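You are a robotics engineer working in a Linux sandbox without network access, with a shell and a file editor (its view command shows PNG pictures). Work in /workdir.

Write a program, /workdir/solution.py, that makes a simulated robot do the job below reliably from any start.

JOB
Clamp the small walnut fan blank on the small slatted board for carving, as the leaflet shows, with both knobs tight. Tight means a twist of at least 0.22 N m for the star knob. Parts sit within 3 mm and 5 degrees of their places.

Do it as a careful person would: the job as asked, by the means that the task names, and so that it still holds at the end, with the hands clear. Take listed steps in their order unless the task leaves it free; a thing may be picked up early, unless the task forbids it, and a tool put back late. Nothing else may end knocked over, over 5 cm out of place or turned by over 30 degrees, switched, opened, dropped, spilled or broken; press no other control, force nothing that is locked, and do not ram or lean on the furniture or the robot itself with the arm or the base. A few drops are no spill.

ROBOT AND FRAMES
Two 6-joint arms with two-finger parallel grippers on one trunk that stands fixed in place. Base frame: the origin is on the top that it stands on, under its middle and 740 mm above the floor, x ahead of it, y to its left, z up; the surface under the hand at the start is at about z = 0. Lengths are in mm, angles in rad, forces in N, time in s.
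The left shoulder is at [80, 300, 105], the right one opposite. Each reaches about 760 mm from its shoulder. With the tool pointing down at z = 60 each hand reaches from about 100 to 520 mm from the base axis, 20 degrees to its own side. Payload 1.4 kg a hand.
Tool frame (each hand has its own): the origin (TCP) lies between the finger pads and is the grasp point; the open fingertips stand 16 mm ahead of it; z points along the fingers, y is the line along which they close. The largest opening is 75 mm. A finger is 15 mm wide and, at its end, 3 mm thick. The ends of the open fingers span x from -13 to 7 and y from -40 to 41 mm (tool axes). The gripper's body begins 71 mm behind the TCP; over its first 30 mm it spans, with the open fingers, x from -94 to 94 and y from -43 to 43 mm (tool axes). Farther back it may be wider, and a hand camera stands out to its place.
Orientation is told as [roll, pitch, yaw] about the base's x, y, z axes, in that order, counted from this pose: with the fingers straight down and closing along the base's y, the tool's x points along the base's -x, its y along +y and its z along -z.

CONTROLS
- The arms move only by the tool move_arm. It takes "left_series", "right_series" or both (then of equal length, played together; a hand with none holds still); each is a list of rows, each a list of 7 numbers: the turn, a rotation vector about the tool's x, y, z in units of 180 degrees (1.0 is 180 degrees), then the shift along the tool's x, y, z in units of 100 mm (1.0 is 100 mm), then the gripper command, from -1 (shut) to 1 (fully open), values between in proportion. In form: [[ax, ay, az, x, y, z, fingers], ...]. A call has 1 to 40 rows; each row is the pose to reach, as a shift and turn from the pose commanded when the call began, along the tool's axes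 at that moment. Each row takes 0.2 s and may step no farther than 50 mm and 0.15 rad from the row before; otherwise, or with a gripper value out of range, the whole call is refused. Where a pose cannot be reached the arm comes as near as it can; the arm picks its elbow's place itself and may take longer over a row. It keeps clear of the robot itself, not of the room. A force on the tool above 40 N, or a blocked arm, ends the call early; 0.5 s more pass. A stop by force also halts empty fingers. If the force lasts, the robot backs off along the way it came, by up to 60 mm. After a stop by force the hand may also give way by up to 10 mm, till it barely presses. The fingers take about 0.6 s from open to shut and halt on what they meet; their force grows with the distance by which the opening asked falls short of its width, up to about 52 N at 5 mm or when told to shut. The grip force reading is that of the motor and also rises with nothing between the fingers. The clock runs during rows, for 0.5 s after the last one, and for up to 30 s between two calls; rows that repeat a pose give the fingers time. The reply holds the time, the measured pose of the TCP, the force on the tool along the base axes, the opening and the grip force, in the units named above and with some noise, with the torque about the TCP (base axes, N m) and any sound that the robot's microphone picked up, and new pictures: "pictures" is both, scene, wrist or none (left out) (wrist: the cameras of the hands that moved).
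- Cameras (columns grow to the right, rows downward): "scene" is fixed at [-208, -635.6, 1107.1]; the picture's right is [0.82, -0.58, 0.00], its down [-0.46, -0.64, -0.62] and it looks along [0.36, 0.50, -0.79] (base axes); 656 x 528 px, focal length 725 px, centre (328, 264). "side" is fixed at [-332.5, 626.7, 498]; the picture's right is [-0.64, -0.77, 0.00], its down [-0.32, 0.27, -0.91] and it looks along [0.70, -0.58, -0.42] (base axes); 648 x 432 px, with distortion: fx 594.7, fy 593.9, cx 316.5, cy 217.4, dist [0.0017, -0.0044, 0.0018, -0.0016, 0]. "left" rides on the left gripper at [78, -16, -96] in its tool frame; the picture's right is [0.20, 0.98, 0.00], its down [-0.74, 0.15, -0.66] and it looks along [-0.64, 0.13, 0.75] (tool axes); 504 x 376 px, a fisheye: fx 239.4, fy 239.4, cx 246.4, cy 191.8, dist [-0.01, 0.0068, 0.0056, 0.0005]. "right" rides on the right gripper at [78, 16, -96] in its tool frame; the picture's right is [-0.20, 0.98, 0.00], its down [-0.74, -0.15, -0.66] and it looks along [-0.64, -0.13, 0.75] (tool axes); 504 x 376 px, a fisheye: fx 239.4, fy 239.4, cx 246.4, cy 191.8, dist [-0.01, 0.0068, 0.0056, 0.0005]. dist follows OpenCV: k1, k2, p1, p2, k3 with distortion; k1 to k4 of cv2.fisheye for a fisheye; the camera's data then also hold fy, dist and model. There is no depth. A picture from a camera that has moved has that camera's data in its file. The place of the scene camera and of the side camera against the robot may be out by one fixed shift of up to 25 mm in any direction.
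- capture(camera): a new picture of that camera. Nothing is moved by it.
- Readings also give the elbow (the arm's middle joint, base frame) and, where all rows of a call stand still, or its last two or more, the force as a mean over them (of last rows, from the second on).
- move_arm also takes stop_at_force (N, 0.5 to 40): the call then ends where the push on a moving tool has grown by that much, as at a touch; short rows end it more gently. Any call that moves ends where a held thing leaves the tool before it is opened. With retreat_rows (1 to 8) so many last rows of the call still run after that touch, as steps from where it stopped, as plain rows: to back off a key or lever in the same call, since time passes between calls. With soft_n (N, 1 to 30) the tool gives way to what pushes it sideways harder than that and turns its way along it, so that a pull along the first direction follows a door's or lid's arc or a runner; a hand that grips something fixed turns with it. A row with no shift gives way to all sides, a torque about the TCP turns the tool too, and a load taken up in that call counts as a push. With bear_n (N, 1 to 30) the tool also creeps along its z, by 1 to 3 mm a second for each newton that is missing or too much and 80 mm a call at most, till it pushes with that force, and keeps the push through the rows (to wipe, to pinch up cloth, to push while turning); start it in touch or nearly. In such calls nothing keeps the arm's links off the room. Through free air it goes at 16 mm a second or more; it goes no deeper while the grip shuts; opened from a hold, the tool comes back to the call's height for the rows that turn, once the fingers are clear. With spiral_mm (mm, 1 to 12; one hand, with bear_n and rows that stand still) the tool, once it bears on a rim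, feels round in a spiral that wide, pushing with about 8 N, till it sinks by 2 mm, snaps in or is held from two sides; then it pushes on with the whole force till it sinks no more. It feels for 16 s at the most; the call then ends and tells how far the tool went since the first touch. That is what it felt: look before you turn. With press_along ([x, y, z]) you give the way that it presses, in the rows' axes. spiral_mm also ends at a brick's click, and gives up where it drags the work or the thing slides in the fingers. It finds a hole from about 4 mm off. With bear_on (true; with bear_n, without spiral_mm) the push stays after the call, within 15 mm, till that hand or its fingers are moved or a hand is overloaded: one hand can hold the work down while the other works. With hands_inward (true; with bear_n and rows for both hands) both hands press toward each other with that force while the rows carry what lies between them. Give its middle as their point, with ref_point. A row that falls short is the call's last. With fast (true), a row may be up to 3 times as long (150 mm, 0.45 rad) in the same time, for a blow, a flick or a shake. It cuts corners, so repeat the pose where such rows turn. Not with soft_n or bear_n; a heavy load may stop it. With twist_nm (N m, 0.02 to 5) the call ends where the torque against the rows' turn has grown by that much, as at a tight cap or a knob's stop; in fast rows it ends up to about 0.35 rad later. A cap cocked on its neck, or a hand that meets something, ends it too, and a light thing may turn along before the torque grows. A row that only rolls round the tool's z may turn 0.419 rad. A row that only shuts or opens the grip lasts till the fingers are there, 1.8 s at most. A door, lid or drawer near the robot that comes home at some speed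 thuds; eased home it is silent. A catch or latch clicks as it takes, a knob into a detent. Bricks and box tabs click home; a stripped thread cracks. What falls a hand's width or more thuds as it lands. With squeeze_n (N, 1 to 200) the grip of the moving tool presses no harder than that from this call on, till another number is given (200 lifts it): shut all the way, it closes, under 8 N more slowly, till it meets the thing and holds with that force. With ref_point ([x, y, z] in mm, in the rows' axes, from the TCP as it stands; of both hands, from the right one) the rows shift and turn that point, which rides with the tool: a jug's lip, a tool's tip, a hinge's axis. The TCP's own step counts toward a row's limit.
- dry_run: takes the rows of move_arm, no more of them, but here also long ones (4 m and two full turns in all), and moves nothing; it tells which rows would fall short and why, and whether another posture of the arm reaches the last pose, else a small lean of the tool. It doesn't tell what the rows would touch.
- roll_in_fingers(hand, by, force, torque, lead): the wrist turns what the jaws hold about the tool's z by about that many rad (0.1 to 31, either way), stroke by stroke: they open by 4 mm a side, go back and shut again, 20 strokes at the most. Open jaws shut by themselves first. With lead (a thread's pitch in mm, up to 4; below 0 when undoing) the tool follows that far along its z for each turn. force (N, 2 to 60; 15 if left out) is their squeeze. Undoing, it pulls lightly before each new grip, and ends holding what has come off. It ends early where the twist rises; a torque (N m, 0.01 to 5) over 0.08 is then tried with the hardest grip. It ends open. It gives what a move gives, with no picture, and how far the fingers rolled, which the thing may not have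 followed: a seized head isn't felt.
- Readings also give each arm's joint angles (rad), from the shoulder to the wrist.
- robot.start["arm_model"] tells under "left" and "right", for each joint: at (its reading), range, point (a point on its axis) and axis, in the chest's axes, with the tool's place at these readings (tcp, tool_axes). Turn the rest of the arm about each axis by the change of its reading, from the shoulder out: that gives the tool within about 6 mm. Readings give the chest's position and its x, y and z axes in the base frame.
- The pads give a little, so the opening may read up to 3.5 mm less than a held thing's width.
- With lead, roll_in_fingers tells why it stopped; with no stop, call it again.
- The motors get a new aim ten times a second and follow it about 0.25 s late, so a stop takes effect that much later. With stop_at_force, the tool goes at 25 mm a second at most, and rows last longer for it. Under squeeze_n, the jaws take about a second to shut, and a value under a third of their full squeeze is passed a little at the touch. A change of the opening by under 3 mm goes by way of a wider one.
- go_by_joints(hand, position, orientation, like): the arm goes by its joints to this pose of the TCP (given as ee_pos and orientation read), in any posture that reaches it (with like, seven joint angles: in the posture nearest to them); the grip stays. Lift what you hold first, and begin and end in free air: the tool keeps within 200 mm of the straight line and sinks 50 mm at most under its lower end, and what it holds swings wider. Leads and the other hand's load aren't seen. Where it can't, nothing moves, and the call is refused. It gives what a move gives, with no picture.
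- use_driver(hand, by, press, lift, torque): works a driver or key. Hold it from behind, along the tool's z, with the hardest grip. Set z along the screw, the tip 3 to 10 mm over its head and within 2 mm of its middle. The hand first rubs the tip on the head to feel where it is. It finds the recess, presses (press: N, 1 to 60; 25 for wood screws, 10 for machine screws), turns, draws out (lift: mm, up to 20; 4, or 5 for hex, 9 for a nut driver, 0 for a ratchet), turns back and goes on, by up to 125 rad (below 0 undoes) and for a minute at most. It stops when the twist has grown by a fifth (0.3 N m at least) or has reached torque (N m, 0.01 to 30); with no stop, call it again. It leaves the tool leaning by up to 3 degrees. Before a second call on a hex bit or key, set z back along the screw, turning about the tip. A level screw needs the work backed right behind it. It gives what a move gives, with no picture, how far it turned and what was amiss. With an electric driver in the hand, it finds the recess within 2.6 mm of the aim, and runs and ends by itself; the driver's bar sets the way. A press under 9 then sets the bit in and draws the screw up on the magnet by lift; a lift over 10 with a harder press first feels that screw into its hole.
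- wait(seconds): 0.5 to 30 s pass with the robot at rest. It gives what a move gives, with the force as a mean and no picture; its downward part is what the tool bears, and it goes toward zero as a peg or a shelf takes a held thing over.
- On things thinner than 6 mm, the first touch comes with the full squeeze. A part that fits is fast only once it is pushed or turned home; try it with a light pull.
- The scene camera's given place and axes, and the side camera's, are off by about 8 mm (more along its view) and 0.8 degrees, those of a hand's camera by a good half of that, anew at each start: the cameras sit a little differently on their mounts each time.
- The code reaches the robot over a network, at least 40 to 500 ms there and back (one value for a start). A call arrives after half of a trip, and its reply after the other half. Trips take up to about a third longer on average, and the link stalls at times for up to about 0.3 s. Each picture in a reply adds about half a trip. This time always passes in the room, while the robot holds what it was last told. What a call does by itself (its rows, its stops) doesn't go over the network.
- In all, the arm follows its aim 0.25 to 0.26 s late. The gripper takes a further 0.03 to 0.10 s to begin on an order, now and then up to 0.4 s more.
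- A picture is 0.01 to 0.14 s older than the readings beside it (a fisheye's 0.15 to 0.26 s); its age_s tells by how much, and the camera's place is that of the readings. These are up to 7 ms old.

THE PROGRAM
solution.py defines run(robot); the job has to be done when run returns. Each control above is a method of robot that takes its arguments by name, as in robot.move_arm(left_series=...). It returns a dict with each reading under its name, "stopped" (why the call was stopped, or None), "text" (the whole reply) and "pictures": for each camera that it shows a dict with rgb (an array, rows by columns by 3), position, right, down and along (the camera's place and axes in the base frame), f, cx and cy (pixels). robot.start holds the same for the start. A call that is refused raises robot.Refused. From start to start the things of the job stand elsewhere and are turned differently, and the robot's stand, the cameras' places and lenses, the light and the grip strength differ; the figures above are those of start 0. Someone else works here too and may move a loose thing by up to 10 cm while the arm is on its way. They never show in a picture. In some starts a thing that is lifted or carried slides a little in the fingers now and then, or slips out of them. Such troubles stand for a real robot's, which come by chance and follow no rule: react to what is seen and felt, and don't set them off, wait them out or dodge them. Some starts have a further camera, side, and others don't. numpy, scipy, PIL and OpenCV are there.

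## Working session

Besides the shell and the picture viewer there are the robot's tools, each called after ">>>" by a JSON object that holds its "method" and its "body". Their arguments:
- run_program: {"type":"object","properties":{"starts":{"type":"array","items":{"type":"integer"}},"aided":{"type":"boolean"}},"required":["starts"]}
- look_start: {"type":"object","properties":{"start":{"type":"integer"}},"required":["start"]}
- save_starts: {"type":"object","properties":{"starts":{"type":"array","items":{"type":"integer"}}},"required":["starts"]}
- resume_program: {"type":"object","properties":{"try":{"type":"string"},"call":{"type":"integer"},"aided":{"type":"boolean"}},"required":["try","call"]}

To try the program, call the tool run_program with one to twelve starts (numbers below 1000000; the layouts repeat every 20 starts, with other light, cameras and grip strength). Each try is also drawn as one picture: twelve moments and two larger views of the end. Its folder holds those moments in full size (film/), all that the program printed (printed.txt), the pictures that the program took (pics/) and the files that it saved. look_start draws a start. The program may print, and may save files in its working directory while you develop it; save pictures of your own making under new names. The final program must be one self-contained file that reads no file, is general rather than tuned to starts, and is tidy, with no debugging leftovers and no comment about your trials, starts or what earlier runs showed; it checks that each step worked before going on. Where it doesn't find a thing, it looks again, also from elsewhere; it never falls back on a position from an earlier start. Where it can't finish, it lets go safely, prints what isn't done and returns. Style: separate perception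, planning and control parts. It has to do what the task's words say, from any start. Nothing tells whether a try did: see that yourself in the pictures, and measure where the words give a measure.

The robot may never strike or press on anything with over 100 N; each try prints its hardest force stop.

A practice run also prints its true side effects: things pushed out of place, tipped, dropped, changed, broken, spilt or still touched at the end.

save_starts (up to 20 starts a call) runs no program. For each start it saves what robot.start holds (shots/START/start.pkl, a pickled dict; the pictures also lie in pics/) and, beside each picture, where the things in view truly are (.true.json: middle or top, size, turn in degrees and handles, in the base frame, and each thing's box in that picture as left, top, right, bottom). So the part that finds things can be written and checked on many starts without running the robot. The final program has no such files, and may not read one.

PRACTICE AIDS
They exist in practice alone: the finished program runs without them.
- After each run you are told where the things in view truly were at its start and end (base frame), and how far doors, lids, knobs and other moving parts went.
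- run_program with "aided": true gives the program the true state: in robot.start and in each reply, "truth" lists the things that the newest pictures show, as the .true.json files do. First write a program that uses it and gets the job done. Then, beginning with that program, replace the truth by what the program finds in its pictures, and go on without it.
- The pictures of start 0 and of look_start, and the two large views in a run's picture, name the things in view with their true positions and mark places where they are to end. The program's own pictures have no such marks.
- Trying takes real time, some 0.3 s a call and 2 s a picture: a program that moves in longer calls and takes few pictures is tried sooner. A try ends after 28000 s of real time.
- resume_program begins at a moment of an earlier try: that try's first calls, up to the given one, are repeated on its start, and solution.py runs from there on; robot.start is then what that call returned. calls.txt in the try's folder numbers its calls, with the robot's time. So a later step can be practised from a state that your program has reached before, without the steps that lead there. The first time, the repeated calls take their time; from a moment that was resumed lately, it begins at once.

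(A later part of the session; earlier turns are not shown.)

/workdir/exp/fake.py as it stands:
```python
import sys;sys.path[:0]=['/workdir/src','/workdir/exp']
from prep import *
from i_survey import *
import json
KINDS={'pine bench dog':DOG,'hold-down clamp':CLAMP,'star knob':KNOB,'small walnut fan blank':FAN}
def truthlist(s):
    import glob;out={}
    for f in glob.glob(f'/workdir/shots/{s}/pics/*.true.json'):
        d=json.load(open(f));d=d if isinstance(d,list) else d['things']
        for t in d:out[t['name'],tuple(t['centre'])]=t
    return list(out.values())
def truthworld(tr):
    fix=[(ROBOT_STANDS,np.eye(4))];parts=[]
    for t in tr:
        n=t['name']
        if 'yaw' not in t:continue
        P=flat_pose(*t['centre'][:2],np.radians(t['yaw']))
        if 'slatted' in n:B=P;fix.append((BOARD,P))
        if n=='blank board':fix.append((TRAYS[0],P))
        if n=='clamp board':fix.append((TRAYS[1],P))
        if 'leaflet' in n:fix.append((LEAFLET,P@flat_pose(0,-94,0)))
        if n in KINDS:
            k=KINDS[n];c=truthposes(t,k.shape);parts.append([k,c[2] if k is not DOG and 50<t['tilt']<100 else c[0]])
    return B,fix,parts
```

```bash
cd /workdir && cat src/h_control.py src/i_survey.py exp/dev.py exp/trial2.py
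```

```text
from g_grasps import *

# =============================================================================
# Control: moving one arm
# =============================================================================

JOINT_STICKING = np.array([0.007, 0.022, 0.026, 0.03, 0.01, 0.012])


class Mishap(Exception):
    """A step did not go as planned; it may be tried again after a new look."""


def read_joints(reply, hand):
    return inverse(hand, tool_pose(reply[f"{hand}_ee_pos"], reply[f"{hand}_orientation"]))


def between(start, end, fractions):
    turn, shift = rotvec(end @ inv(start)), (end - start)[:3, 3]
    return [frame(rot(turn * k) @ start[:3, :3], start[:3, 3] + shift * k) for k in fractions]


class Arm:
    """Drives one arm. aim is the pose last commanded, in the terms of the readings."""

    def __init__(self, robot, model):
        self.robot, self.model, self.hand = robot, model, model.hand
        self.reply, self.joints, self.swing_lag = robot.start, read_joints(robot.start, model.hand), 0.0
        self.aim, self.aim_known = forward(self.hand, self.joints), False
        self.asked_opening = self.opening
        self.lead, self.trim = np.zeros(6), np.eye(4)

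    @property
    def tool(self):
        return self.trim @ self.model.tool(self.joints, self.swing_lag)

    @property
    def opening(self):
        return self.reply[f"{self.hand}_gripper_width"]

    def note(self, reply, aim_kept=True):
        joints = read_joints(reply, self.hand)
        self.swing_lag = np.clip(self.swing_lag + (joints[0] - self.joints[0]) / 0.002, -1, 1)
        self.reply, self.joints = reply, joints
        if reply["stopped"] or not aim_kept:
            self.aim, self.aim_known = forward(self.hand, joints), False
        return reply["stopped"]

    def joints_for(self, tool):
        return self.model.joints(inv(self.trim) @ tool, self.swing_lag)

    def aim_for(self, tool):
        joints = self.joints_for(tool)
        if joint_room(joints) < -0.03:
            raise Mishap(f"the {self.hand} arm does not reach")
        return forward(self.hand, np.clip(joints + self.lead, JOINT_LOW, JOINT_HIGH))

    def resettle(self, aim):
        """A short move in free air to an absolute aim, after which the aim is known again."""
        if self.note(self.robot.go_by_joints(hand=self.hand, position=aim[:3, 3].tolist(),
                                             orientation=tool_angles(aim).tolist())):
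            raise Mishap(self.reply["stopped"])
        self.aim, self.aim_known = aim, True

    def play(self, aims, openings=None, may_stop=False, **options):
        """Runs one row for each aim, and tells whether the call was stopped."""
        openings = np.broadcast_to(self.asked_opening if openings is None else openings, len(aims))
        for first in range(0, len(aims), 40):
            rows, origin = [], inv(self.aim)
            for self.aim, self.asked_opening in zip(aims[first:first + 40], openings[first:]):
                step = pose_step(origin @ self.aim)
                grip = np.clip(2 * self.asked_opening / FULL_OPENING - 1, -1, 1)
                rows.append(np.r_[step[3:] / np.pi, step[:3] / 100, grip].tolist())
            if self.note(self.robot.move_arm(**{f"{self.hand}_series": rows}, **options), "bear_n" not in options):
                if may_stop:
                    return True
                raise Mishap(self.reply["stopped"])
        return False

    def glide(self, aim, pace=20.0, **options):
        """A straight move to an aim, at no more than pace mm a row."""
        step = pose_step(inv(self.aim) @ aim)
        rows = max(np.linalg.norm(step[:3]) / pace, np.linalg.norm(step[3:]) / 0.1)
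        return self.play(between(self.aim, aim, eased(int(rows + min(rows, 2)) + 1)), **options)

    def move_to(self, tool, pace=20.0, **options):
        return self.glide(self.aim_for(tool), pace, **options)

    def steer(self, tool, pace=12.0):
        """Moves to a pose, learns by how much the joints fall short, and returns the miss."""
        self.move_to(tool, pace)
        self.lead = np.clip(self.lead + 0.8 * (self.joints_for(tool) - self.joints), -JOINT_STICKING, JOINT_STICKING)
        return (self.tool - tool)[:3, 3]

    def follow(self, route, opening=None):
        """Moves along joint angles."""
        self.lead, self.trim = np.zeros(6), np.eye(4)
        if not self.aim_known:
            self.resettle(forward(self.hand, route[0]))
        poses = [forward(self.hand, q) for q in route]
        steps = np.array([pose_step(inv(a) @ b) for a, b in zip(poses, poses[1:])])
        effort = np.max([np.linalg.norm(steps[:, :3], axis=1) / 40, np.linalg.norm(steps[:, 3:], axis=1) / 0.13,
                         np.abs(np.diff(route, axis=0)).max(1) / 0.15], axis=0)
        marks = np.r_[0, np.cumsum(effort + 1e-9)]
        joints = np.array([np.interp(eased(int(marks[-1]) + 3) * marks[-1], marks, angles) for angles in np.transpose(route)])
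        self.play([forward(self.hand, q) for q in joints.T], opening)

    def set_opening(self, opening, squeeze=200):
        self.play([self.aim], opening, may_stop=True, squeeze_n=squeeze)

    def photograph(self, bench):
        return View(self.hand, self.robot.capture(camera=self.hand)["pictures"][self.hand], self.opening, bench,
                    self.swing_lag)
from h_control import *

# =============================================================================
# The job: looking round
# =============================================================================

# Joint angles of the left arm; the right arm mirrors them.
SURVEY = np.array([[0.5, 0.2, 1.25, 1.5, 0, 0], [-0.1, 0.24, 1.26, 1.5, 0, 0], [-0.7, 0.27, 1.28, 1.5, 0, 0],
                   [-1.0, 0.1, 1.52, 1.5, 0, 0], [-0.7, -0.3, 1.92, 1.5, 0, 0], [0.1, -0.3, 1.92, 1.5, 0, 0],
                   [0.9, -0.3, 1.92, 1.5, 0, 0]])
PARK = np.array([0.4, -0.3, 1.5, 1.4, 0, 0])


def mirrored(joints, hand):
    return joints * np.array([SIDE[hand], 1, 1, 1, SIDE[hand], SIDE[hand]])


@dataclass(eq=False)
class Part:
    """pose is None while its whereabouts are unknown; place is set once it is fitted."""
    kind: Kind
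    pose: np.ndarray = None
    place: np.ndarray = None

    @property
    def centre(self):
        return apply(self.pose, self.kind.shape.centre)


class Workshop:
    """The robot, and what it has found out about the bench."""

    def __init__(self, robot):
        self.calibration = Calibration({hand: read_joints(robot.start, hand) for hand in HANDS})
        self.arms = {hand: Arm(robot, self.calibration.arms[hand]) for hand in HANDS}
        self.bench_colours = dict.fromkeys(HANDS)
        self.fixtures = [(ROBOT_STANDS, np.eye(4))]
        self.cloth = 0.0
        self.parts = [Part(kind) for kind in (FAN, DOG, CLAMP, KNOB) for _ in kind.places]

    @property
    def board(self):
        return self.calibration.board

    def look(self, arm):
        return self.calibration.place(arm.photograph(self.bench_colours[arm.hand]))

    def things(self, without=None):
        return [(part.kind.shape, part.pose) for part in self.parts if part.pose is not None and part is not without]

    def terrain(self, without=None):
        return Terrain(self.fixtures + [(BOARD, self.board)] + self.things(without), self.cloth)

    def travel(self, arm, goal, terrain, opening=None, load=np.zeros((0, 3))):
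        points = np.vstack([gripper_points(arm.hand, round(opening or arm.opening)), load])
        route = plan_route(arm.model, inverse(arm.hand, arm.aim), goal, terrain, points)
        if route is None:
            raise Mishap(f"no free way for the {arm.hand} arm")
        arm.follow(route, opening)

    def sweep(self, arm):
        views = []
        for joints in mirrored(SURVEY, arm.hand):
            arm.follow(np.linspace(inverse(arm.hand, arm.aim), joints, 12), FULL_OPENING)
            views.append(self.look(arm))
        arm.follow(np.linspace(inverse(arm.hand, arm.aim), mirrored(PARK, arm.hand), 12))
        return views

    def calibrate(self):
        views = []
        for arm in self.arms.values():
            arm.follow(np.linspace(arm.joints - [0, 0.12, 0, 0.05, 0, 0], mirrored(PARK, arm.hand), 12), FULL_OPENING)
        for hand, arm in self.arms.items():
            own = self.sweep(arm)
            self.bench_colours[hand] = bench_colour([view.picture for view in own])
            for view in own:
                view.bench = self.bench_colours[hand]
            self.calibration.measure_mount(own)
            views += own
        if not find_board(self.calibration, [self.calibration.place(view) for view in views]):
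            raise Mishap("the slatted board is not in sight")
        leaflet = find_leaflet([self.calibration.place(view) for view in views], [(BOARD, self.board)])
        terrain = Terrain(self.fixtures + leaflet, np.where(np.linalg.norm(Terrain.GRID - self.board[:2, 3], axis=-1) < 220, 80, 150))
        for hand, arm in self.arms.items():
            known = [s.view.joints for s in self.calibration.sightings if s.view.hand == hand]
            for joints in sorted(plan_viewpoints(arm.model, terrain, apply(self.board, EZ * BOARD_TOP), (240, 290, 340, 400), 5, known), key=lambda q: q[5]):
                self.travel(arm, joints, terrain)
                views.append(self.look(arm))
                if sighting := sight_board(views[-1], align_board(views[-1], self.board), (10, 0.04)):
                    self.calibration.sightings.append(sighting)
                    self.calibration.solve((30, 10))
            self.travel(arm, mirrored(PARK, hand), terrain)
        self.calibration.solve()
        return [self.calibration.place(view) for view in views]

    def survey(self):
        views = self.calibrate()
        self.fixtures += find_leaflet(views, [(BOARD, self.board)])
        self.cloth = find_cloth(views, self.fixtures)
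        self.fixtures += find_trays(views)
        self.find_missing(views)

    def find_missing(self, views, centre=None, within=np.inf):
        for kind in (FAN, DOG, CLAMP, KNOB):
            if missing := [part for part in self.parts if part.kind is kind and part.pose is None]:
                poses = find_parts(kind, views, self.terrain(), self.things(), len(missing), centre, within)
                for part, pose in zip(missing, poses):
                    part.pose = pose
import sys,pickle,time
sys.path.insert(0,'/workdir/src')
from a_geometry import *
np.set_printoptions(precision=2,suppress=True,linewidth=160)
class Rec:
    def __init__(s,robot):
        s.r=robot;s.log=[('start',{},robot.start)];s.start=robot.start;s.Refused=robot.Refused
    def __getattr__(s,n):
        f=getattr(s.r,n)
        def g(**k):
            try: o=f(**k)
            except s.Refused as e:
                s.log.append((n,k,{'refused':str(e)}));raise
            s.log.append((n,k,o));return o
        return g
    def save(s): pickle.dump(s.log,open('log.pkl','wb'))
def row(T0,T,g):
    D=inv(T0)@T
    return [*map(float,rotvec(D)/np.pi),*map(float,D[:3,3]/100),float(g)]
def qof(h,j):
    s=-SIDE[h]; return np.array([s*j[0],j[1],j[3],j[4],s*(j[5]-np.pi/2),s*j[6]])
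def ok(q,m=.03): return q is not None and np.all(q>JOINT_LOW+m) and np.all(q<JOINT_HIGH-m) and q[2]>.5
class A:
    def __init__(s,r,h):
        s.r=r;s.h=h;s.g=1
        p=np.array(r.start[h+'_ee_pos'])+[0,0,25];o=[0,-.15,0]
        if abs(p[1])>500:p[2]-=10;o=[0,0,0]
        s.o=r.go_by_joints(hand=h,position=list(p),orientation=o);s.T=tool_pose(p,o)
    def meas(s): return tool_pose(s.o[s.h+'_ee_pos'],s.o[s.h+'_orientation'])
    def play(s,Ts,**k):
        for i in range(0,len(Ts),40):
            c=Ts[i:i+40];s.o=s.r.move_arm(**{s.h+'_series':[row(s.T,T,s.g) for T in c]},**k);s.T=c[-1]
            if s.o['stopped']: print('STOP',s.o['stopped']);s.T=s.meas();break
        return s.o
    def goq(s,q,hold=2):
        q0=inverse(s.h,s.T);n=int(np.ceil(max(np.abs(q-q0).sum()/.13,np.abs(q-q0)[:3].sum()*450/45)))+1
        return s.play([forward(s.h,q0+(q-q0)*i/n) for i in range(1,n+1)]+[forward(s.h,q)]*hold)
    def line(s,T,step=30,hold=1,**k):
        w=rotvec(T@inv(s.T));d=(T-s.T)[:3,3];n=int(max(np.linalg.norm(d)/step,np.linalg.norm(w)/.12))+1
        return s.play([frame(rot(w*i/n)@s.T[:3,:3],s.T[:3,3]+d*i/n) for i in range(1,n+1)]+[T]*hold,**k)
    def cap(s): return s.r.capture(camera=s.h)
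    def park(s): s.goq(np.array([.3*SIDE[s.h],-.3,1.5,1.4,0,0]),0)
MOUNT={'left':frame(rot([-.599,-.488,1.305]),[78.4,-16,-96]),'right':frame(rot([-.514,-.632,1.688]),[78.4,16,-96])}
class Replay:
    "answers the first n calls from a log, then hands over to the robot"
    def __init__(s,path,n,robot=None):
        s.L=pickle.load(open(path+'/log.pkl','rb'));s.n=n;s.i=0;s.r=robot;s.start=s.L[0][2];s.Refused=robot.Refused if robot else type('Refused',(Exception,),{})
    def __getattr__(s,name):
        def g(**k):
            s.i+=1
            if s.i>s.n:
                if s.r is None: raise SystemExit('end of replay')
                return getattr(s.r,name)(**k)
            n,_,o=s.L[s.i]
            if n!=name: raise SystemExit(f'replay diverged at {s.i}: {name} vs logged {n}')
            if 'refused' in o: raise s.Refused(o['refused'])
            return o
        return g
import sys;sys.path[:0]=['/workdir/src','/workdir/exp']
from fake import *
from dev import Rec
OUT=[]
def say(*a):
    if OUT:print(*a,flush=True)
def st(arm):
    r=arm.reply;h=arm.hand;return 't%.0f F%s M%s w%.1f/%.0f %s'%(r['t'],r[h+'_force'],r[h+'_moment'],arm.opening,r[h+'_gripper_force'],r['stopped'] or '')
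def extra(r):return [l for l in r['text'].split('\n') if not l.startswith(('t:','left_','right_','chest','left j','right j'))]
class J(Workshop):
    n=0
    def truth(s,part):
        c=part.centre;t=[t for t in s.rob.log[-1][2].get('truth',[]) if KINDS.get(t['name']) is part.kind]
        if t:t=min(t,key=lambda t:np.linalg.norm(t['centre']-c));return c,t['centre'],t['yaw'],t['tilt']
    def pic(s,v,part,tag):
        s.n+=1;cv2.imwrite(f'o{s.n:02d}_{tag}.jpg',overlay(v,[(part.kind.shape,part.pose),(BOARD,s.board)],2)[...,::-1])
    def anchor(s,arm,v):
        g=sight_board(v,s.board,(1.5,.004),s.things(),(5,3,2,2))
        if g:
            new=s.board@inv(g.board);arm.trim=new@inv(v.pose);say('   trim',(arm.trim@v.tool-v.tool)[:3,3],int(g.support));v.pose=new
        else:say('   no board')
    def do(s,part,x,place):
        arm=s.arms[x.hand];k=part.kind;T=s.terrain(part);say(k.name,x.hand,x.final,x.cost,x.grasp.tool[:3,3],x.grasp.tool[:3,2])
        for a in s.arms.values():
            if a is not arm and np.abs(a.joints-mirrored(PARK,a.hand)).max()>.1:s.travel(a,mirrored(PARK,a.hand),s.terrain())
        s.travel(arm,arm.model.joints(shifted(x.start@x.grasp.tool,EZ*HOVER)),s.terrain(),x.opening)
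        v=s.look(arm);f=refine_part(k,x.start,[v],s.things(part),(4,4,.5,.01,.01,.1));part.pose=f.pose;say('  hover q%.2f'%f.quality,s.truth(part));s.pic(v,part,'hover')
        if f.quality<.4:
            c=part.centre;part.pose=None;V=[]
            for q in plan_viewpoints(arm.model,T,c,(220,260),3):s.travel(arm,q,T,75.);V.append(s.look(arm))
            s.find_missing(V,c,150);say('  refound',s.truth(part));return
        G=f.pose@x.grasp.tool
        say('  down',[arm.steer(shifted(G,EZ*h)) for h in(22,6,0)])
        v=s.look(arm);f=refine_part(k,f.pose,[v],s.things(part),(2,2,.5,.01,.01,.05));part.pose=f.pose;H=inv(v.tool)@f.pose;say('  at q%.2f'%f.quality,pose_step(H@x.grasp.tool))
        arm.set_opening(0);say('  shut',st(arm))
        d=pose_step(H@x.grasp.tool)*[1,0,1,0,1,0];H=step_pose(d)@inv(x.grasp.tool)
        arm.move_to(shifted(G,EZ*HOVER))
        s.travel(arm,arm.model.joints(shifted(x.end@inv(H),EZ*HOVER)),T,None,apply(H,k.shape.edges[::3,:3]))
        def inhand(H,tag):
            v=s.look(arm);part.pose=v.tool@H
            if x.final:s.anchor(arm,v)
            f=fit_shape(k.shape,v.tool@H,[v],near(v.tool@H,[2,.5,.7,.01,.02,.01] if k is not FAN else [3,2,2,.03,.05,.1],v.tool),slack=.01);part.pose=f.pose
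            say('  inhand q%.2f'%f.quality,pose_step(inv(v.tool)@f.pose@inv(H))*[1,1,1,57,57,57],s.truth(part));s.pic(v,part,tag);return inv(v.tool)@f.pose
        H=inhand(H,'held');G=x.end@inv(H)
        if not x.final: say('  set',[arm.steer(shifted(G,EZ*h)) for h in(12,4,0)])
        elif k is FAN:
            n=s.board[:3,1]
            say('  appr',[arm.steer(shifted(G,EZ*h+n*d)) for h,d in((28,-3),(23,-3),(16,-3),(15,-1),(14,0))]);H=inhand(H,'entry');G=x.end@inv(H)
            for h in(13,6,-3):arm.move_to(shifted(G,EZ*h+n*.5),4);say('   in',h,(inv(s.board)@(arm.tool-G))[:3,3],st(arm))
        else:
            e={DOG:18,CLAMP:18.5,KNOB:7}[k]
            say('  appr',[arm.steer(shifted(G,EZ*(e+h))) for h in(12,8)]);H=inhand(H,'entry');G=x.end@inv(H)
            say('  appr',[arm.steer(shifted(G,EZ*(e+h))) for h in(5.5,3.5,1.5)])
            for h in((e-6,) if k is KNOB else (e-6,-6)):arm.move_to(shifted(G,EZ*h),4);say('   in',h,(arm.tool-G)[:3,3],st(arm),extra(arm.reply))
            if (arm.tool-G)[2,3]>e-4 and k is not KNOB:
                arm.play([arm.aim]*3,may_stop=True,bear_n=8,spiral_mm=4,press_along=(-G[2,:3]).tolist());say('   spiral',(arm.tool-G)[:3,3],st(arm),extra(arm.reply))
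            if k is KNOB:
                A=x.end;g=x.grasp.tool;P=lambda a,z:A@flat_pose(0,0,a,z)@g
                an=np.radians(np.arange(-240,241,5));okk=joint_room(arm.model.rough_joints(np.array([P(a,4) for a in an])))>.04
                lab=ndimage.label(okk)[0];rng=an[lab==lab[48]];lo=rng[0];hi=lo+(rng[-1]-lo)//(np.pi/3)*np.pi/3;say('range',np.degrees([lo,hi]));a=0;z=3
                g=inv(H);OUT.append(1)
                for i in range(3):
                    for b0 in np.arange(a,lo+.01,-np.radians(20 if i==0 else 60)):
                        b1=b0-np.radians(20 if i==0 else 60)
                        arm.play([arm.aim_for(P(b,z)) for b in np.linspace(b0,b1,10)[1:]])
                        D=inv(A)@arm.tool@inv(g);s.look(arm);say(round(np.degrees(b1)),D[:3,3].round(1),round(np.degrees(yaw_of(D)),1),st(arm),s.truth(part)[1][2],s.truth(part)[2:])
                    z=D[2,3]+.5;arm.play([arm.aim_for(P(lo,z))]*2,48);a=hi;g=x.grasp.tool;arm.lead*=0
                    arm.play([arm.aim_for(P(b,z)) for b in np.linspace(lo,hi,int((hi-lo)/.14)+2)]);say('back',(arm.tool-P(hi,z))[:3,3]);arm.set_opening(0);z-=1
                raise SystemExit
                G=arm.tool
        arm.set_opening(opening_for(x.grasp.width,RELEASE_GAP));arm.move_to(shifted(G,EZ*HOVER))
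        v=s.look(arm);part.pose=x.end
        if x.final:s.anchor(arm,v);part.place=place
        f=refine_part(k,x.end,[v],s.things(part),(2,2,3,.03,.03,.1));part.pose=f.pose;say('  end q%.2f'%f.quality,pose_step(inv(x.end)@f.pose),s.truth(part));s.pic(v,part,'end')
def run(robot):
    from dev import Replay;r=Rec(Replay('/workdir/runs/007_start17',218,robot))
    try:
        j=J(r);j.rob=r;j.survey();say([(p.kind.name,p.pose is not None and p.centre) for p in j.parts],j.arms['right'].reply['t'])
        for g in grasps_of(KNOB):g.fitting&=g.tool[2,2]<-.999
        for k in(DOG,FAN,CLAMP,KNOB):
            for pl in k.places:
                for i in range(5):
                    o=[(TransferPlanner(j.calibration.arms,j.terrain(p),k,j.board@pl).first_transfer(p.pose),p) for p in j.parts if p.kind is k and p.place is None and p.pose is not None]
                    x,p=min(o,key=lambda a:a[0].cost);j.do(p,x,pl)
                    if p.place is not None:break
    except SystemExit as e:say(e)
    finally:r.save()
```

```bash
cd /workdir && cat src/c_vision.py src/d_calibration.py
```

```text
from b_models import *

# =============================================================================
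# Perception: pictures, and fitting shapes to them
# =============================================================================


def sample(image, pixels):
    """Bilinear samples of an image at an array of (column, row) pairs."""
    flat = np.asarray(pixels, np.float32).reshape(-1, 2)
    padded = np.zeros((-(-max(len(flat), 1) // 1000), 1000, 2), np.float32)
    padded.reshape(-1, 2)[:len(flat)] = flat
    values = cv2.remap(image, padded, None, cv2.INTER_LINEAR).reshape(-1, *image.shape[2:])
    return values[:len(flat)].reshape(np.shape(pixels)[:-1] + image.shape[2:])


def log_colour(rgb):
    red, green, blue = np.moveaxis(np.log(rgb + 4), -1, 0)
    return np.stack([red - green, blue - green, green], -1)


def likeness(colour, bounds):
    """From 0 to 1, how well colours lie within a material's bounds."""
    inside = [np.minimum(colour[..., k] - bounds[..., k, 0], bounds[..., k, 1] - colour[..., k]) / softness
              for k, softness in enumerate((0.04, 0.05, 0.25))]
    return np.clip(np.min(inside, axis=0) + 0.5, 0, 1)


def bench_colour(pictures):
    """The colour of the bench top as one camera renders it."""
    colours = np.concatenate([log_colour(cv2.blur(p["rgb"].astype(np.float32), (3, 3))[::4, ::4]).reshape(-1, 3)
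                              for p in pictures])
    warmth = colours[:, 0] - colours[:, 1]
    bright = colours[:, 2] > np.percentile(colours[:, 2], 50)
    return np.median(colours[bright & (warmth > 0.25) & (warmth < 0.9)], axis=0)


class View:
    """One picture of a hand's fisheye camera; pose is the best estimate of where it stood."""

    def __init__(self, hand, picture, opening, bench, swing_lag=0.0):
        self.hand, self.picture, self.opening, self.bench, self.swing_lag = hand, picture, opening, bench, swing_lag
        u, _, v = np.linalg.svd(np.c_[picture["right"], picture["down"], picture["along"]])
        self.pose = frame(u @ v, picture["position"])
        self.mount = CAMERA_MOUNT[hand]
        self.joints = inverse(hand, self.pose @ inv(self.mount))
        self.focal = np.array([picture["f"], picture["fy"]])
        self.middle = np.array([picture["cx"], picture["cy"]])
        self.size = picture["rgb"].shape[:2]

    @property
    def eye(self):
        return self.pose[:3, 3]

    @property
    def tool(self):
        return self.pose @ inv(self.mount)

    def _bend(self, angle):
        return angle * np.polyval([*self.picture["dist"][::-1], 1], angle ** 2)

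    def lens(self, points):
        """The pixels of points given in the camera's frame."""
        across = np.maximum(np.hypot(points[..., 0], points[..., 1]), 1e-9)
        scale = self._bend(np.arctan2(across, points[..., 2])) / across
        return self.middle + self.focal * points[..., :2] * scale[..., None]

    def project(self, points):
        return self.lens(apply(inv(self.pose), points))

    def on_level(self, pixels, z):
        """Where the sight lines through pixels meet a level plane."""
        offset = (np.asarray(pixels, float) - self.middle) / self.focal
        table = np.linspace(0, 1.6, 200)
        angle = np.interp(np.linalg.norm(offset, axis=-1, keepdims=True), self._bend(table), table)
        rays = np.concatenate([unit(offset) * np.sin(angle), np.cos(angle)], -1) @ self.pose[:3, :3].T
        return self.eye + rays * ((z - self.eye[2]) / np.minimum(rays[..., 2:], -0.02))

    @cached_property
    def image(self):
        return cv2.GaussianBlur(self.picture["rgb"].astype(np.float32), (0, 0), 0.7)

    @cached_property
    def colour(self):
        return log_colour(cv2.GaussianBlur(self.image, (0, 0), 0.6)) - np.float32(self.bench)

    def material(self, *names):
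        return np.max([likeness(self.colour, np.float32(MATERIALS[name])) for name in names], axis=0) * self.free

    @cached_property
    def free(self):
        """1 where the picture shows the room, 0 on the gripper and beyond the lens's rim."""
        mask = np.zeros(self.size, np.uint8)
        cv2.circle(mask, tuple(int(c) for c in self.middle), int(self.focal[0] * 1.07), 1, -1)
        mask[[0, -1]] = mask[:, [0, -1]] = 0
        for piece in finger_pieces(1, self.opening) + finger_pieces(-1, self.opening) + palm_pieces()[:1]:
            corners = apply(inv(self.mount), piece.reshape(-1, 3))
            between = (corners[:, None] + corners[None]).reshape(-1, 3) / 2
            cv2.fillConvexPoly(mask, cv2.convexHull(self.lens(between).astype(np.int32)), 0)
        return cv2.erode(mask, np.ones((7, 7), np.uint8)).astype(np.float32)

    @cached_property
    def grain(self):
        """The direction of edges as a doubled-angle vector whose length saturates with contrast."""
        bright = np.log(self.image + 15)
        gx, gy = (cv2.Sobel(bright, -1, *order) / 8 for order in ((1, 0), (0, 1)))
        vector = np.dstack([(gx * gx - gy * gy).mean(2), (2 * gx * gy).mean(2)])
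        vector /= (gx * gx + gy * gy).mean(2, keepdims=True) + 0.022 ** 2
        return cv2.GaussianBlur(vector, (0, 0), 0.6) * self.free[..., None]

    def place(self, pose, mount):
        self.pose = pose
        if np.abs(mount - self.mount).max() > 0.5:
            vars(self).pop("free", None)
            vars(self).pop("grain", None)
        self.mount = mount


@dataclass
class Trace:
    """The edges of a shape as one view should show them."""
    edges: np.ndarray
    outline: np.ndarray
    pixels: np.ndarray
    normals: np.ndarray

    def __getitem__(self, keep):
        return Trace(self.edges[keep], self.outline[keep], self.pixels[keep], self.normals[keep])


def trace(view, shape, pose):
    local = inv(view.pose) @ pose
    eye = inv(local)[:3, 3]
    edges, outline = shape.edges_seen_from(eye)
    points = edges[:, :3]
    beside = points[outline] + 1.5 * edges[outline, 12:15]
    outline[outline] = ~shape.hides(eye, eye + 3 * (beside - eye), 0) if shape.radius < 120 else True
    pixels, ahead, outward = view.lens(apply(local, np.array([points, points + 0.2 * edges[:, 3:6],
                                                               points + 0.2 * edges[:, 12:15]])))
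    normals = unit(ahead - pixels) @ [[0, 1], [-1, 0]]
    normals *= np.sign((normals * (outward - pixels)).sum(1, keepdims=True))
    return Trace(edges, outline, pixels, normals)


def visible_trace(view, shape, pose, others=(), masked=True):
    """The trace without what the gripper or other (shape, pose) pairs cover."""
    full = trace(view, shape, pose)
    keep = sample(view.free, full.pixels) > 0.9 if masked else np.ones(len(full.pixels), bool)
    for other, other_pose in others:
        keep &= ~other.hides(apply(inv(other_pose), view.eye), apply(inv(other_pose) @ pose, full.edges[:, :3]), 1.5)
    return full[keep], keep.sum() / max(len(keep), 1)


def find_edges(view, line, reach):
    """For each point of a trace, the offset (px) of the likeliest edge across it, and its strength."""
    steps = np.arange(-reach - 2.5, reach + 2.6, 0.5)
    across = line.pixels[:, None] + line.normals[:, None] * steps[:, None]
    along = line.normals[:, None] @ [[0, 1], [-1, 0]]
    profile = sum(sample(view.image, across + k * along) for k in (-1, 0, 1)) / 3
    drop = (profile[:, 3:-5] - profile[:, 5:-3]) / (np.sqrt(profile.mean((1, 2), keepdims=True) + 15) * 11)
    contrast = np.sqrt((drop ** 2).mean(2))
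    own = likeness(sample(view.colour, across), MATERIAL_BOUNDS[line.edges[:, 16].astype(int), None])
    fitting = own[:, :-8] * np.where(line.outline[:, None], 1 - 0.6 * own[:, 8:], own[:, 8:])
    marked = line.edges[:, 15] >= PAINTED
    contrast[marked], fitting[marked] = np.maximum(drop[marked].mean(2), 0), 1
    before, here, after = contrast[:, :-2], contrast[:, 1:-1], contrast[:, 2:]
    nearness = np.exp(-0.5 * (steps[5:-5] / reach) ** 2)
    merit = np.sqrt(here) * (here >= before) * (here > after) * (0.1 + fitting[:, 1:-1]) * nearness
    best = np.arange(len(merit)), merit.argmax(1)
    bend = np.minimum(before[best] - 2 * here[best] + after[best], -1e-9)
    offset = steps[5:-5][best[1]] + 0.25 * np.clip((before[best] - after[best]) / bend, -1, 1)
    strength = np.clip(here[best] / 0.02 - 0.4, 0, 1) * (merit[best] > 0) * np.clip(0.3 + 2 * fitting[:, 1:-1][best], 0, 1)
    return offset, strength


@dataclass
class Fit:
    pose: np.ndarray
    quality: float
    coverage: float
    support: float
    information: np.ndarray


def fit_shape(shape, pose, views, prior, reaches=(5, 4, 3, 2, 2), others=(), slack=0.8, masked=True):
    """Moves a shape until its edges lie on those in the views.

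    prior maps a pose to residuals in units of their spread; slack (px) is how far each
    view as a whole may be out. The information refers to a step in the shape's frame.
    """
    drift = np.zeros(2 * len(views))
    for reach in reaches:
        rows, misses, strengths, coverage = [], [], [], []
        for k, view in enumerate(views):
            line, seen = visible_trace(view, shape, pose, others, masked)
            if reach > 2.5:
                line = line[line.edges[:, 15] != GROOVE]
            local, points = inv(view.pose) @ pose, line.edges[:, :3]
            moved = np.array([points + 0.01 * axis for axis in np.eye(3)]
                             + [points + 1e-4 * np.cross(axis, points) for axis in np.eye(3)])
            slope = ((view.lens(apply(local, moved)) - line.pixels) * line.normals).sum(2).T
            block = np.zeros((len(points), 6 + len(drift)))
            block[:, :6] = slope / np.repeat([0.01, 1e-4], 3)
            block[:, 6 + 2 * k:8 + 2 * k] = line.normals
            line.pixels = line.pixels + drift[2 * k:2 * k + 2]
            offset, strength = find_edges(view, line, reach)
            trust = np.where(line.outline | (line.edges[:, 15] == PAINTED), 1.0, 0.4)
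            rows.append(block)
            misses.append(offset)
            strengths.append(np.c_[strength, trust])
            coverage.append(seen)
        A, miss, (strength, trust) = np.vstack(rows), np.concatenate(misses), np.vstack(strengths).T
        base = prior(pose)
        P = np.zeros((len(base) + len(drift), A.shape[1]))
        P[:len(base), :6] = np.array([prior(pose @ step_pose(1e-4 * axis)) - base for axis in np.eye(6)]).T / 1e-4
        P[len(base):, 6:] = np.eye(len(drift)) / slack
        pull = P.T @ np.r_[base, drift / slack]
        step = np.zeros(A.shape[1])
        for scale in (0.6 * reach, 0.35 * reach, 0.22 * reach):
            weight = strength * trust / (1 + ((A @ step - miss) / scale) ** 2) / max(0.8, scale) ** 2
            normal = A.T @ (A * weight[:, None])
            step = np.linalg.solve(normal + P.T @ P + 1e-6 * np.eye(len(step)), A.T @ (weight * miss) - pull)
        pose, drift = pose @ step_pose(step[:6]), drift + step[6:]
    support = (strength * trust * np.exp(-0.5 * ((A @ step - miss) / 0.7) ** 2)).sum()
    return Fit(pose, support / max(trust.sum(), 10), max(coverage), support, normal[:6, :6])


def near(pose, spread, about=None):
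    """A prior that holds a pose near this one; spread is along the axes of the frame `about`."""
    link = np.eye(4) if about is None else inv(pose) @ about
    home = inv(pose @ link)
    return lambda other: pose_step(home @ other @ link) / spread
from c_vision import *

# =============================================================================
# Perception: where the arms, their cameras and the board truly are
# =============================================================================

JOINT_AXES = (EZ, EY, EY, EY, EX, EZ)
LINK_MASSES = ((1, (0, 0, 130), 1.2), (2, (-30, 0, 130), 1.0), (3, (0, 0, 50), 0.45),
               (4, (0, 0, 20), 0.4), (5, (10, 0, 80), 0.7))


def gravity_torques(hand, q):
    frames = link_frames(hand, q)
    torques = np.zeros(6)
    for link, centre, mass in LINK_MASSES:
        for joint in range(1, link + 1):
            arm = apply(frames[link], centre) - frames[joint][:3, 3]
            axis = frames[joint][:3, :3] @ JOINT_AXES[joint]
            torques[joint] += 9.81e-3 * mass * (arm[0] * axis[1] - arm[1] * axis[0])
    return torques


class ArmModel:
    """How an arm departs from its readings.

    The values are four groups of six: the step of its base, its joints' offsets, their give
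    (backlash of the first joint, sag of the others) and the step of the camera's mount.
    """

    USUAL = np.r_[0, 0, 0, 0, -0.014, 0, np.zeros(6), -0.002, 0.001, 0.0008, 0.007, 0.0125, 0.0015, np.zeros(6)]
    SPREAD = np.r_[12, 6, 5, 0.005, 0.006, 0.005, np.radians([1, 0.8, 0.7, 2, 2, 2.7]),
                   0.001, 0.001, 0.001, 0.004, 0.005, 0.005, 4, 4, 4, 0.006, 0.006, 0.006]

    def __init__(self, hand):
        self.hand = hand
        self.values = self.USUAL.copy()

    @property
    def base(self):
        origin = frame(None, ARM_BASE[self.hand])
        return origin @ step_pose(self.values[:6]) @ inv(origin)

    @property
    def mount(self):
        return CAMERA_MOUNT[self.hand] @ step_pose(self.values[18:])

    def _strain(self, q, swing_lag):
        return np.r_[swing_lag, gravity_torques(self.hand, q)[1:]]

    def _error(self, q, swing_lag):
        return self.values[6:12] + self.values[12:18] * self._strain(q, swing_lag)

    def tool(self, q, swing_lag=0.0):
        return self.base @ forward(self.hand, q + self._error(q, swing_lag))

    def rough_joints(self, tools):
        return inverse(self.hand, inv(self.base) @ tools) - self.values[6:12]

    def joints(self, tool, swing_lag=0.0):
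        """The readings at which the tool truly has this pose."""
        rough = self.rough_joints(tool)
        return rough + self.values[6:12] - self._error(np.nan_to_num(rough), swing_lag)

    def slopes(self, q, swing_lag, end):
        """How a frame that rides on the tool steps, in its own axes, with the first 18 values."""
        frames = link_frames(self.hand, q + self._error(q, swing_lag))
        back = inv(frames[-1] @ end)
        turns = np.array([carry_step(back @ link)[:, 3:] @ axis for link, axis in zip(frames, JOINT_AXES)]).T
        return np.c_[carry_step(back @ frame(None, ARM_BASE[self.hand])), turns, turns * self._strain(q, swing_lag)]


def root_weight(information, spread):
    """Whitens a measured step that has this information and a further independent spread."""
    covariance = np.linalg.inv(information + 1e-6 * np.eye(6)) + np.diag(np.square(spread))
    return np.linalg.inv(np.linalg.cholesky(covariance))


def board_marks():
    """Points on and around the board, with positive weights where it is dark."""
    groups = [(at_height(circle(radius, 10, bush), BOARD_TOP), weight)
              for bush in BUSHES for radius, weight in ((9.7, -1.5), (17, 1.5))]
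    line = np.linspace(-1, 1, 16)[:, None]
    for half_x, y0, y1, z, weight in ((100, -72, -60, FENCE_TOP, -1), (116, -86, -44, BOARD_TOP + 6, 1),
                                      (150, -80, 80, BOARD_TOP, 0.5), (175, -105, 105, BOARD_TOP / 2, -0.5)):
        corners = at_height(rectangle(-half_x, half_x, y0, y1), z)
        groups += [(((a + b) + (b - a) * line)[::1 if a[1] == b[1] else 2] / 2, weight)
                   for a, b in zip(corners, np.roll(corners, 1, 0))]
    return np.vstack([g for g, _ in groups]), np.concatenate([np.full(len(g), w) for g, w in groups])


def align_board(view, board):
    """The board's pose after a search over all the ways in which the camera may be turned."""
    points, weights = board_marks()
    angles = np.radians(np.arange(-7, 7.1))
    turns = Rotation.from_rotvec(list(itertools.product(angles, angles, angles[1::2]))).as_matrix()
    darkness = cv2.GaussianBlur(2 * view.material("board") - view.free, (0, 0), 1.2)
    scores = sample(darkness, view.lens(apply(inv(view.pose) @ board, points) @ turns.transpose(0, 2, 1))) @ weights
    return view.pose @ frame(turns[scores.argmax()]) @ inv(view.pose) @ board


@dataclass
class Sighting:
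    """The board's pose in the frame of one view's camera."""
    view: View
    board: np.ndarray
    information: np.ndarray
    support: float
    era: int = 0


def sight_board(view, board, spread, others=(), reaches=(7, 5, 3, 2, 2)):
    fit = fit_shape(BOARD, board, [view], near(board, np.repeat(spread, 3), view.pose), reaches, others, slack=0.01)
    if fit.support < 25 or fit.quality < 0.53:
        return None
    to_board = carry_step(inv(fit.pose) @ view.pose)
    return Sighting(view, inv(view.pose) @ fit.pose, to_board.T @ fit.information @ to_board, fit.support)


class Calibration:
    """Both arms' models and the board's place, fitted to every sighting of the board.

    An era is a span of time in which the board has not been moved.
    """

    def __init__(self, rest_joints):
        self.arms = {hand: ArmModel(hand) for hand in HANDS}
        self.rest_joints = rest_joints
        self.fingers = {}
        self.sightings = []
        self.eras = np.zeros((1, 3))

    @property
    def board(self):
        return flat_pose(*self.eras[-1])

    def place(self, view):
        arm = self.arms[view.hand]
        view.place(arm.tool(view.joints, view.swing_lag) @ arm.mount, arm.mount)
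        return view

    def measure_mount(self, views):
        """Finds the open fingers in one hand's views, which tells how its camera sits."""
        blend = np.percentile([view.picture["rgb"] for view in views], 70, axis=0)
        view = View(views[0].hand, dict(views[0].picture, rgb=blend), FULL_OPENING, views[0].bench)
        view.pose, outline, tool = np.eye(4), finger_outline(), inv(view.mount)
        prior = near(tool, ArmModel.SPREAD[18:], np.eye(4))
        fit = max((fit_shape(outline, shifted(tool, (x, y, 0)), [view], prior, (10, 7, 5, 3, 2), slack=0.01, masked=False)
                   for x, y in itertools.product((-6, 0, 6), repeat=2)), key=lambda fit: fit.support)
        to_tool = carry_step(inv(fit.pose))
        weight = root_weight(to_tool.T @ fit.information @ to_tool, np.repeat([0.2, 0.001], 3))
        self.fingers[view.hand] = fit.pose, weight
        self.solve()

    def _equations(self):
        """Yields the hand, its slopes, the era, its slopes and the misses, all whitened."""
        for hand, arm in self.arms.items():
            yield hand, np.diag(1 / arm.SPREAD), 0, 0, (arm.USUAL - arm.values) / arm.SPREAD
            q = self.rest_joints[hand]
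            slopes = np.c_[arm.slopes(q, 0, np.eye(4)), np.zeros((6, 6))]
            yield hand, slopes[:3] / 3, 0, 0, (inv(arm.tool(q)) @ forward(hand, q))[:3, 3] / 3
        for hand, (tool, weight) in self.fingers.items():
            yield hand, np.c_[np.zeros((6, 18)), weight], 0, 0, weight @ pose_step(inv(tool @ self.arms[hand].mount))
        for sighting in self.sightings:
            view = self.place(sighting.view)
            expected = inv(view.pose) @ flat_pose(*self.eras[sighting.era])
            miss = pose_step(expected @ inv(sighting.board))
            weight = root_weight(sighting.information, np.repeat([0.5, 0.002], 3))
            weight /= np.sqrt(1 + np.sum((weight @ miss) ** 2) / self.tolerance ** 2)
            slopes = np.c_[self.arms[view.hand].slopes(view.joints, view.swing_lag, view.mount), np.eye(6)]
            sliding = carry_step(inv(view.pose) @ flat_pose(*self.eras[sighting.era][:2], 0))[:, [0, 1, 5]]
            yield view.hand, weight @ slopes, sighting.era, -weight @ sliding, weight @ miss

    def solve(self, tolerances=(5, 5)):
        for self.tolerance in tolerances:
            rows, misses = [], []
            for hand, slopes, era, sliding, miss in self._equations():
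                block = np.zeros((len(miss), 48 + self.eras.size))
                block[:, 24 * HANDS.index(hand):][:, :24] = slopes
                block[:, 48 + 3 * era:][:, :3] = sliding
                rows.append(block)
                misses.append(miss)
            A = np.vstack(rows)
            step = np.linalg.solve(A.T @ A + 1e-6 * np.eye(A.shape[1]), A.T @ np.concatenate(misses))
            for arm, change in zip(self.arms.values(), step[:48].reshape(2, 24)):
                arm.values += change
            self.eras += step[48:].reshape(-1, 3)
```

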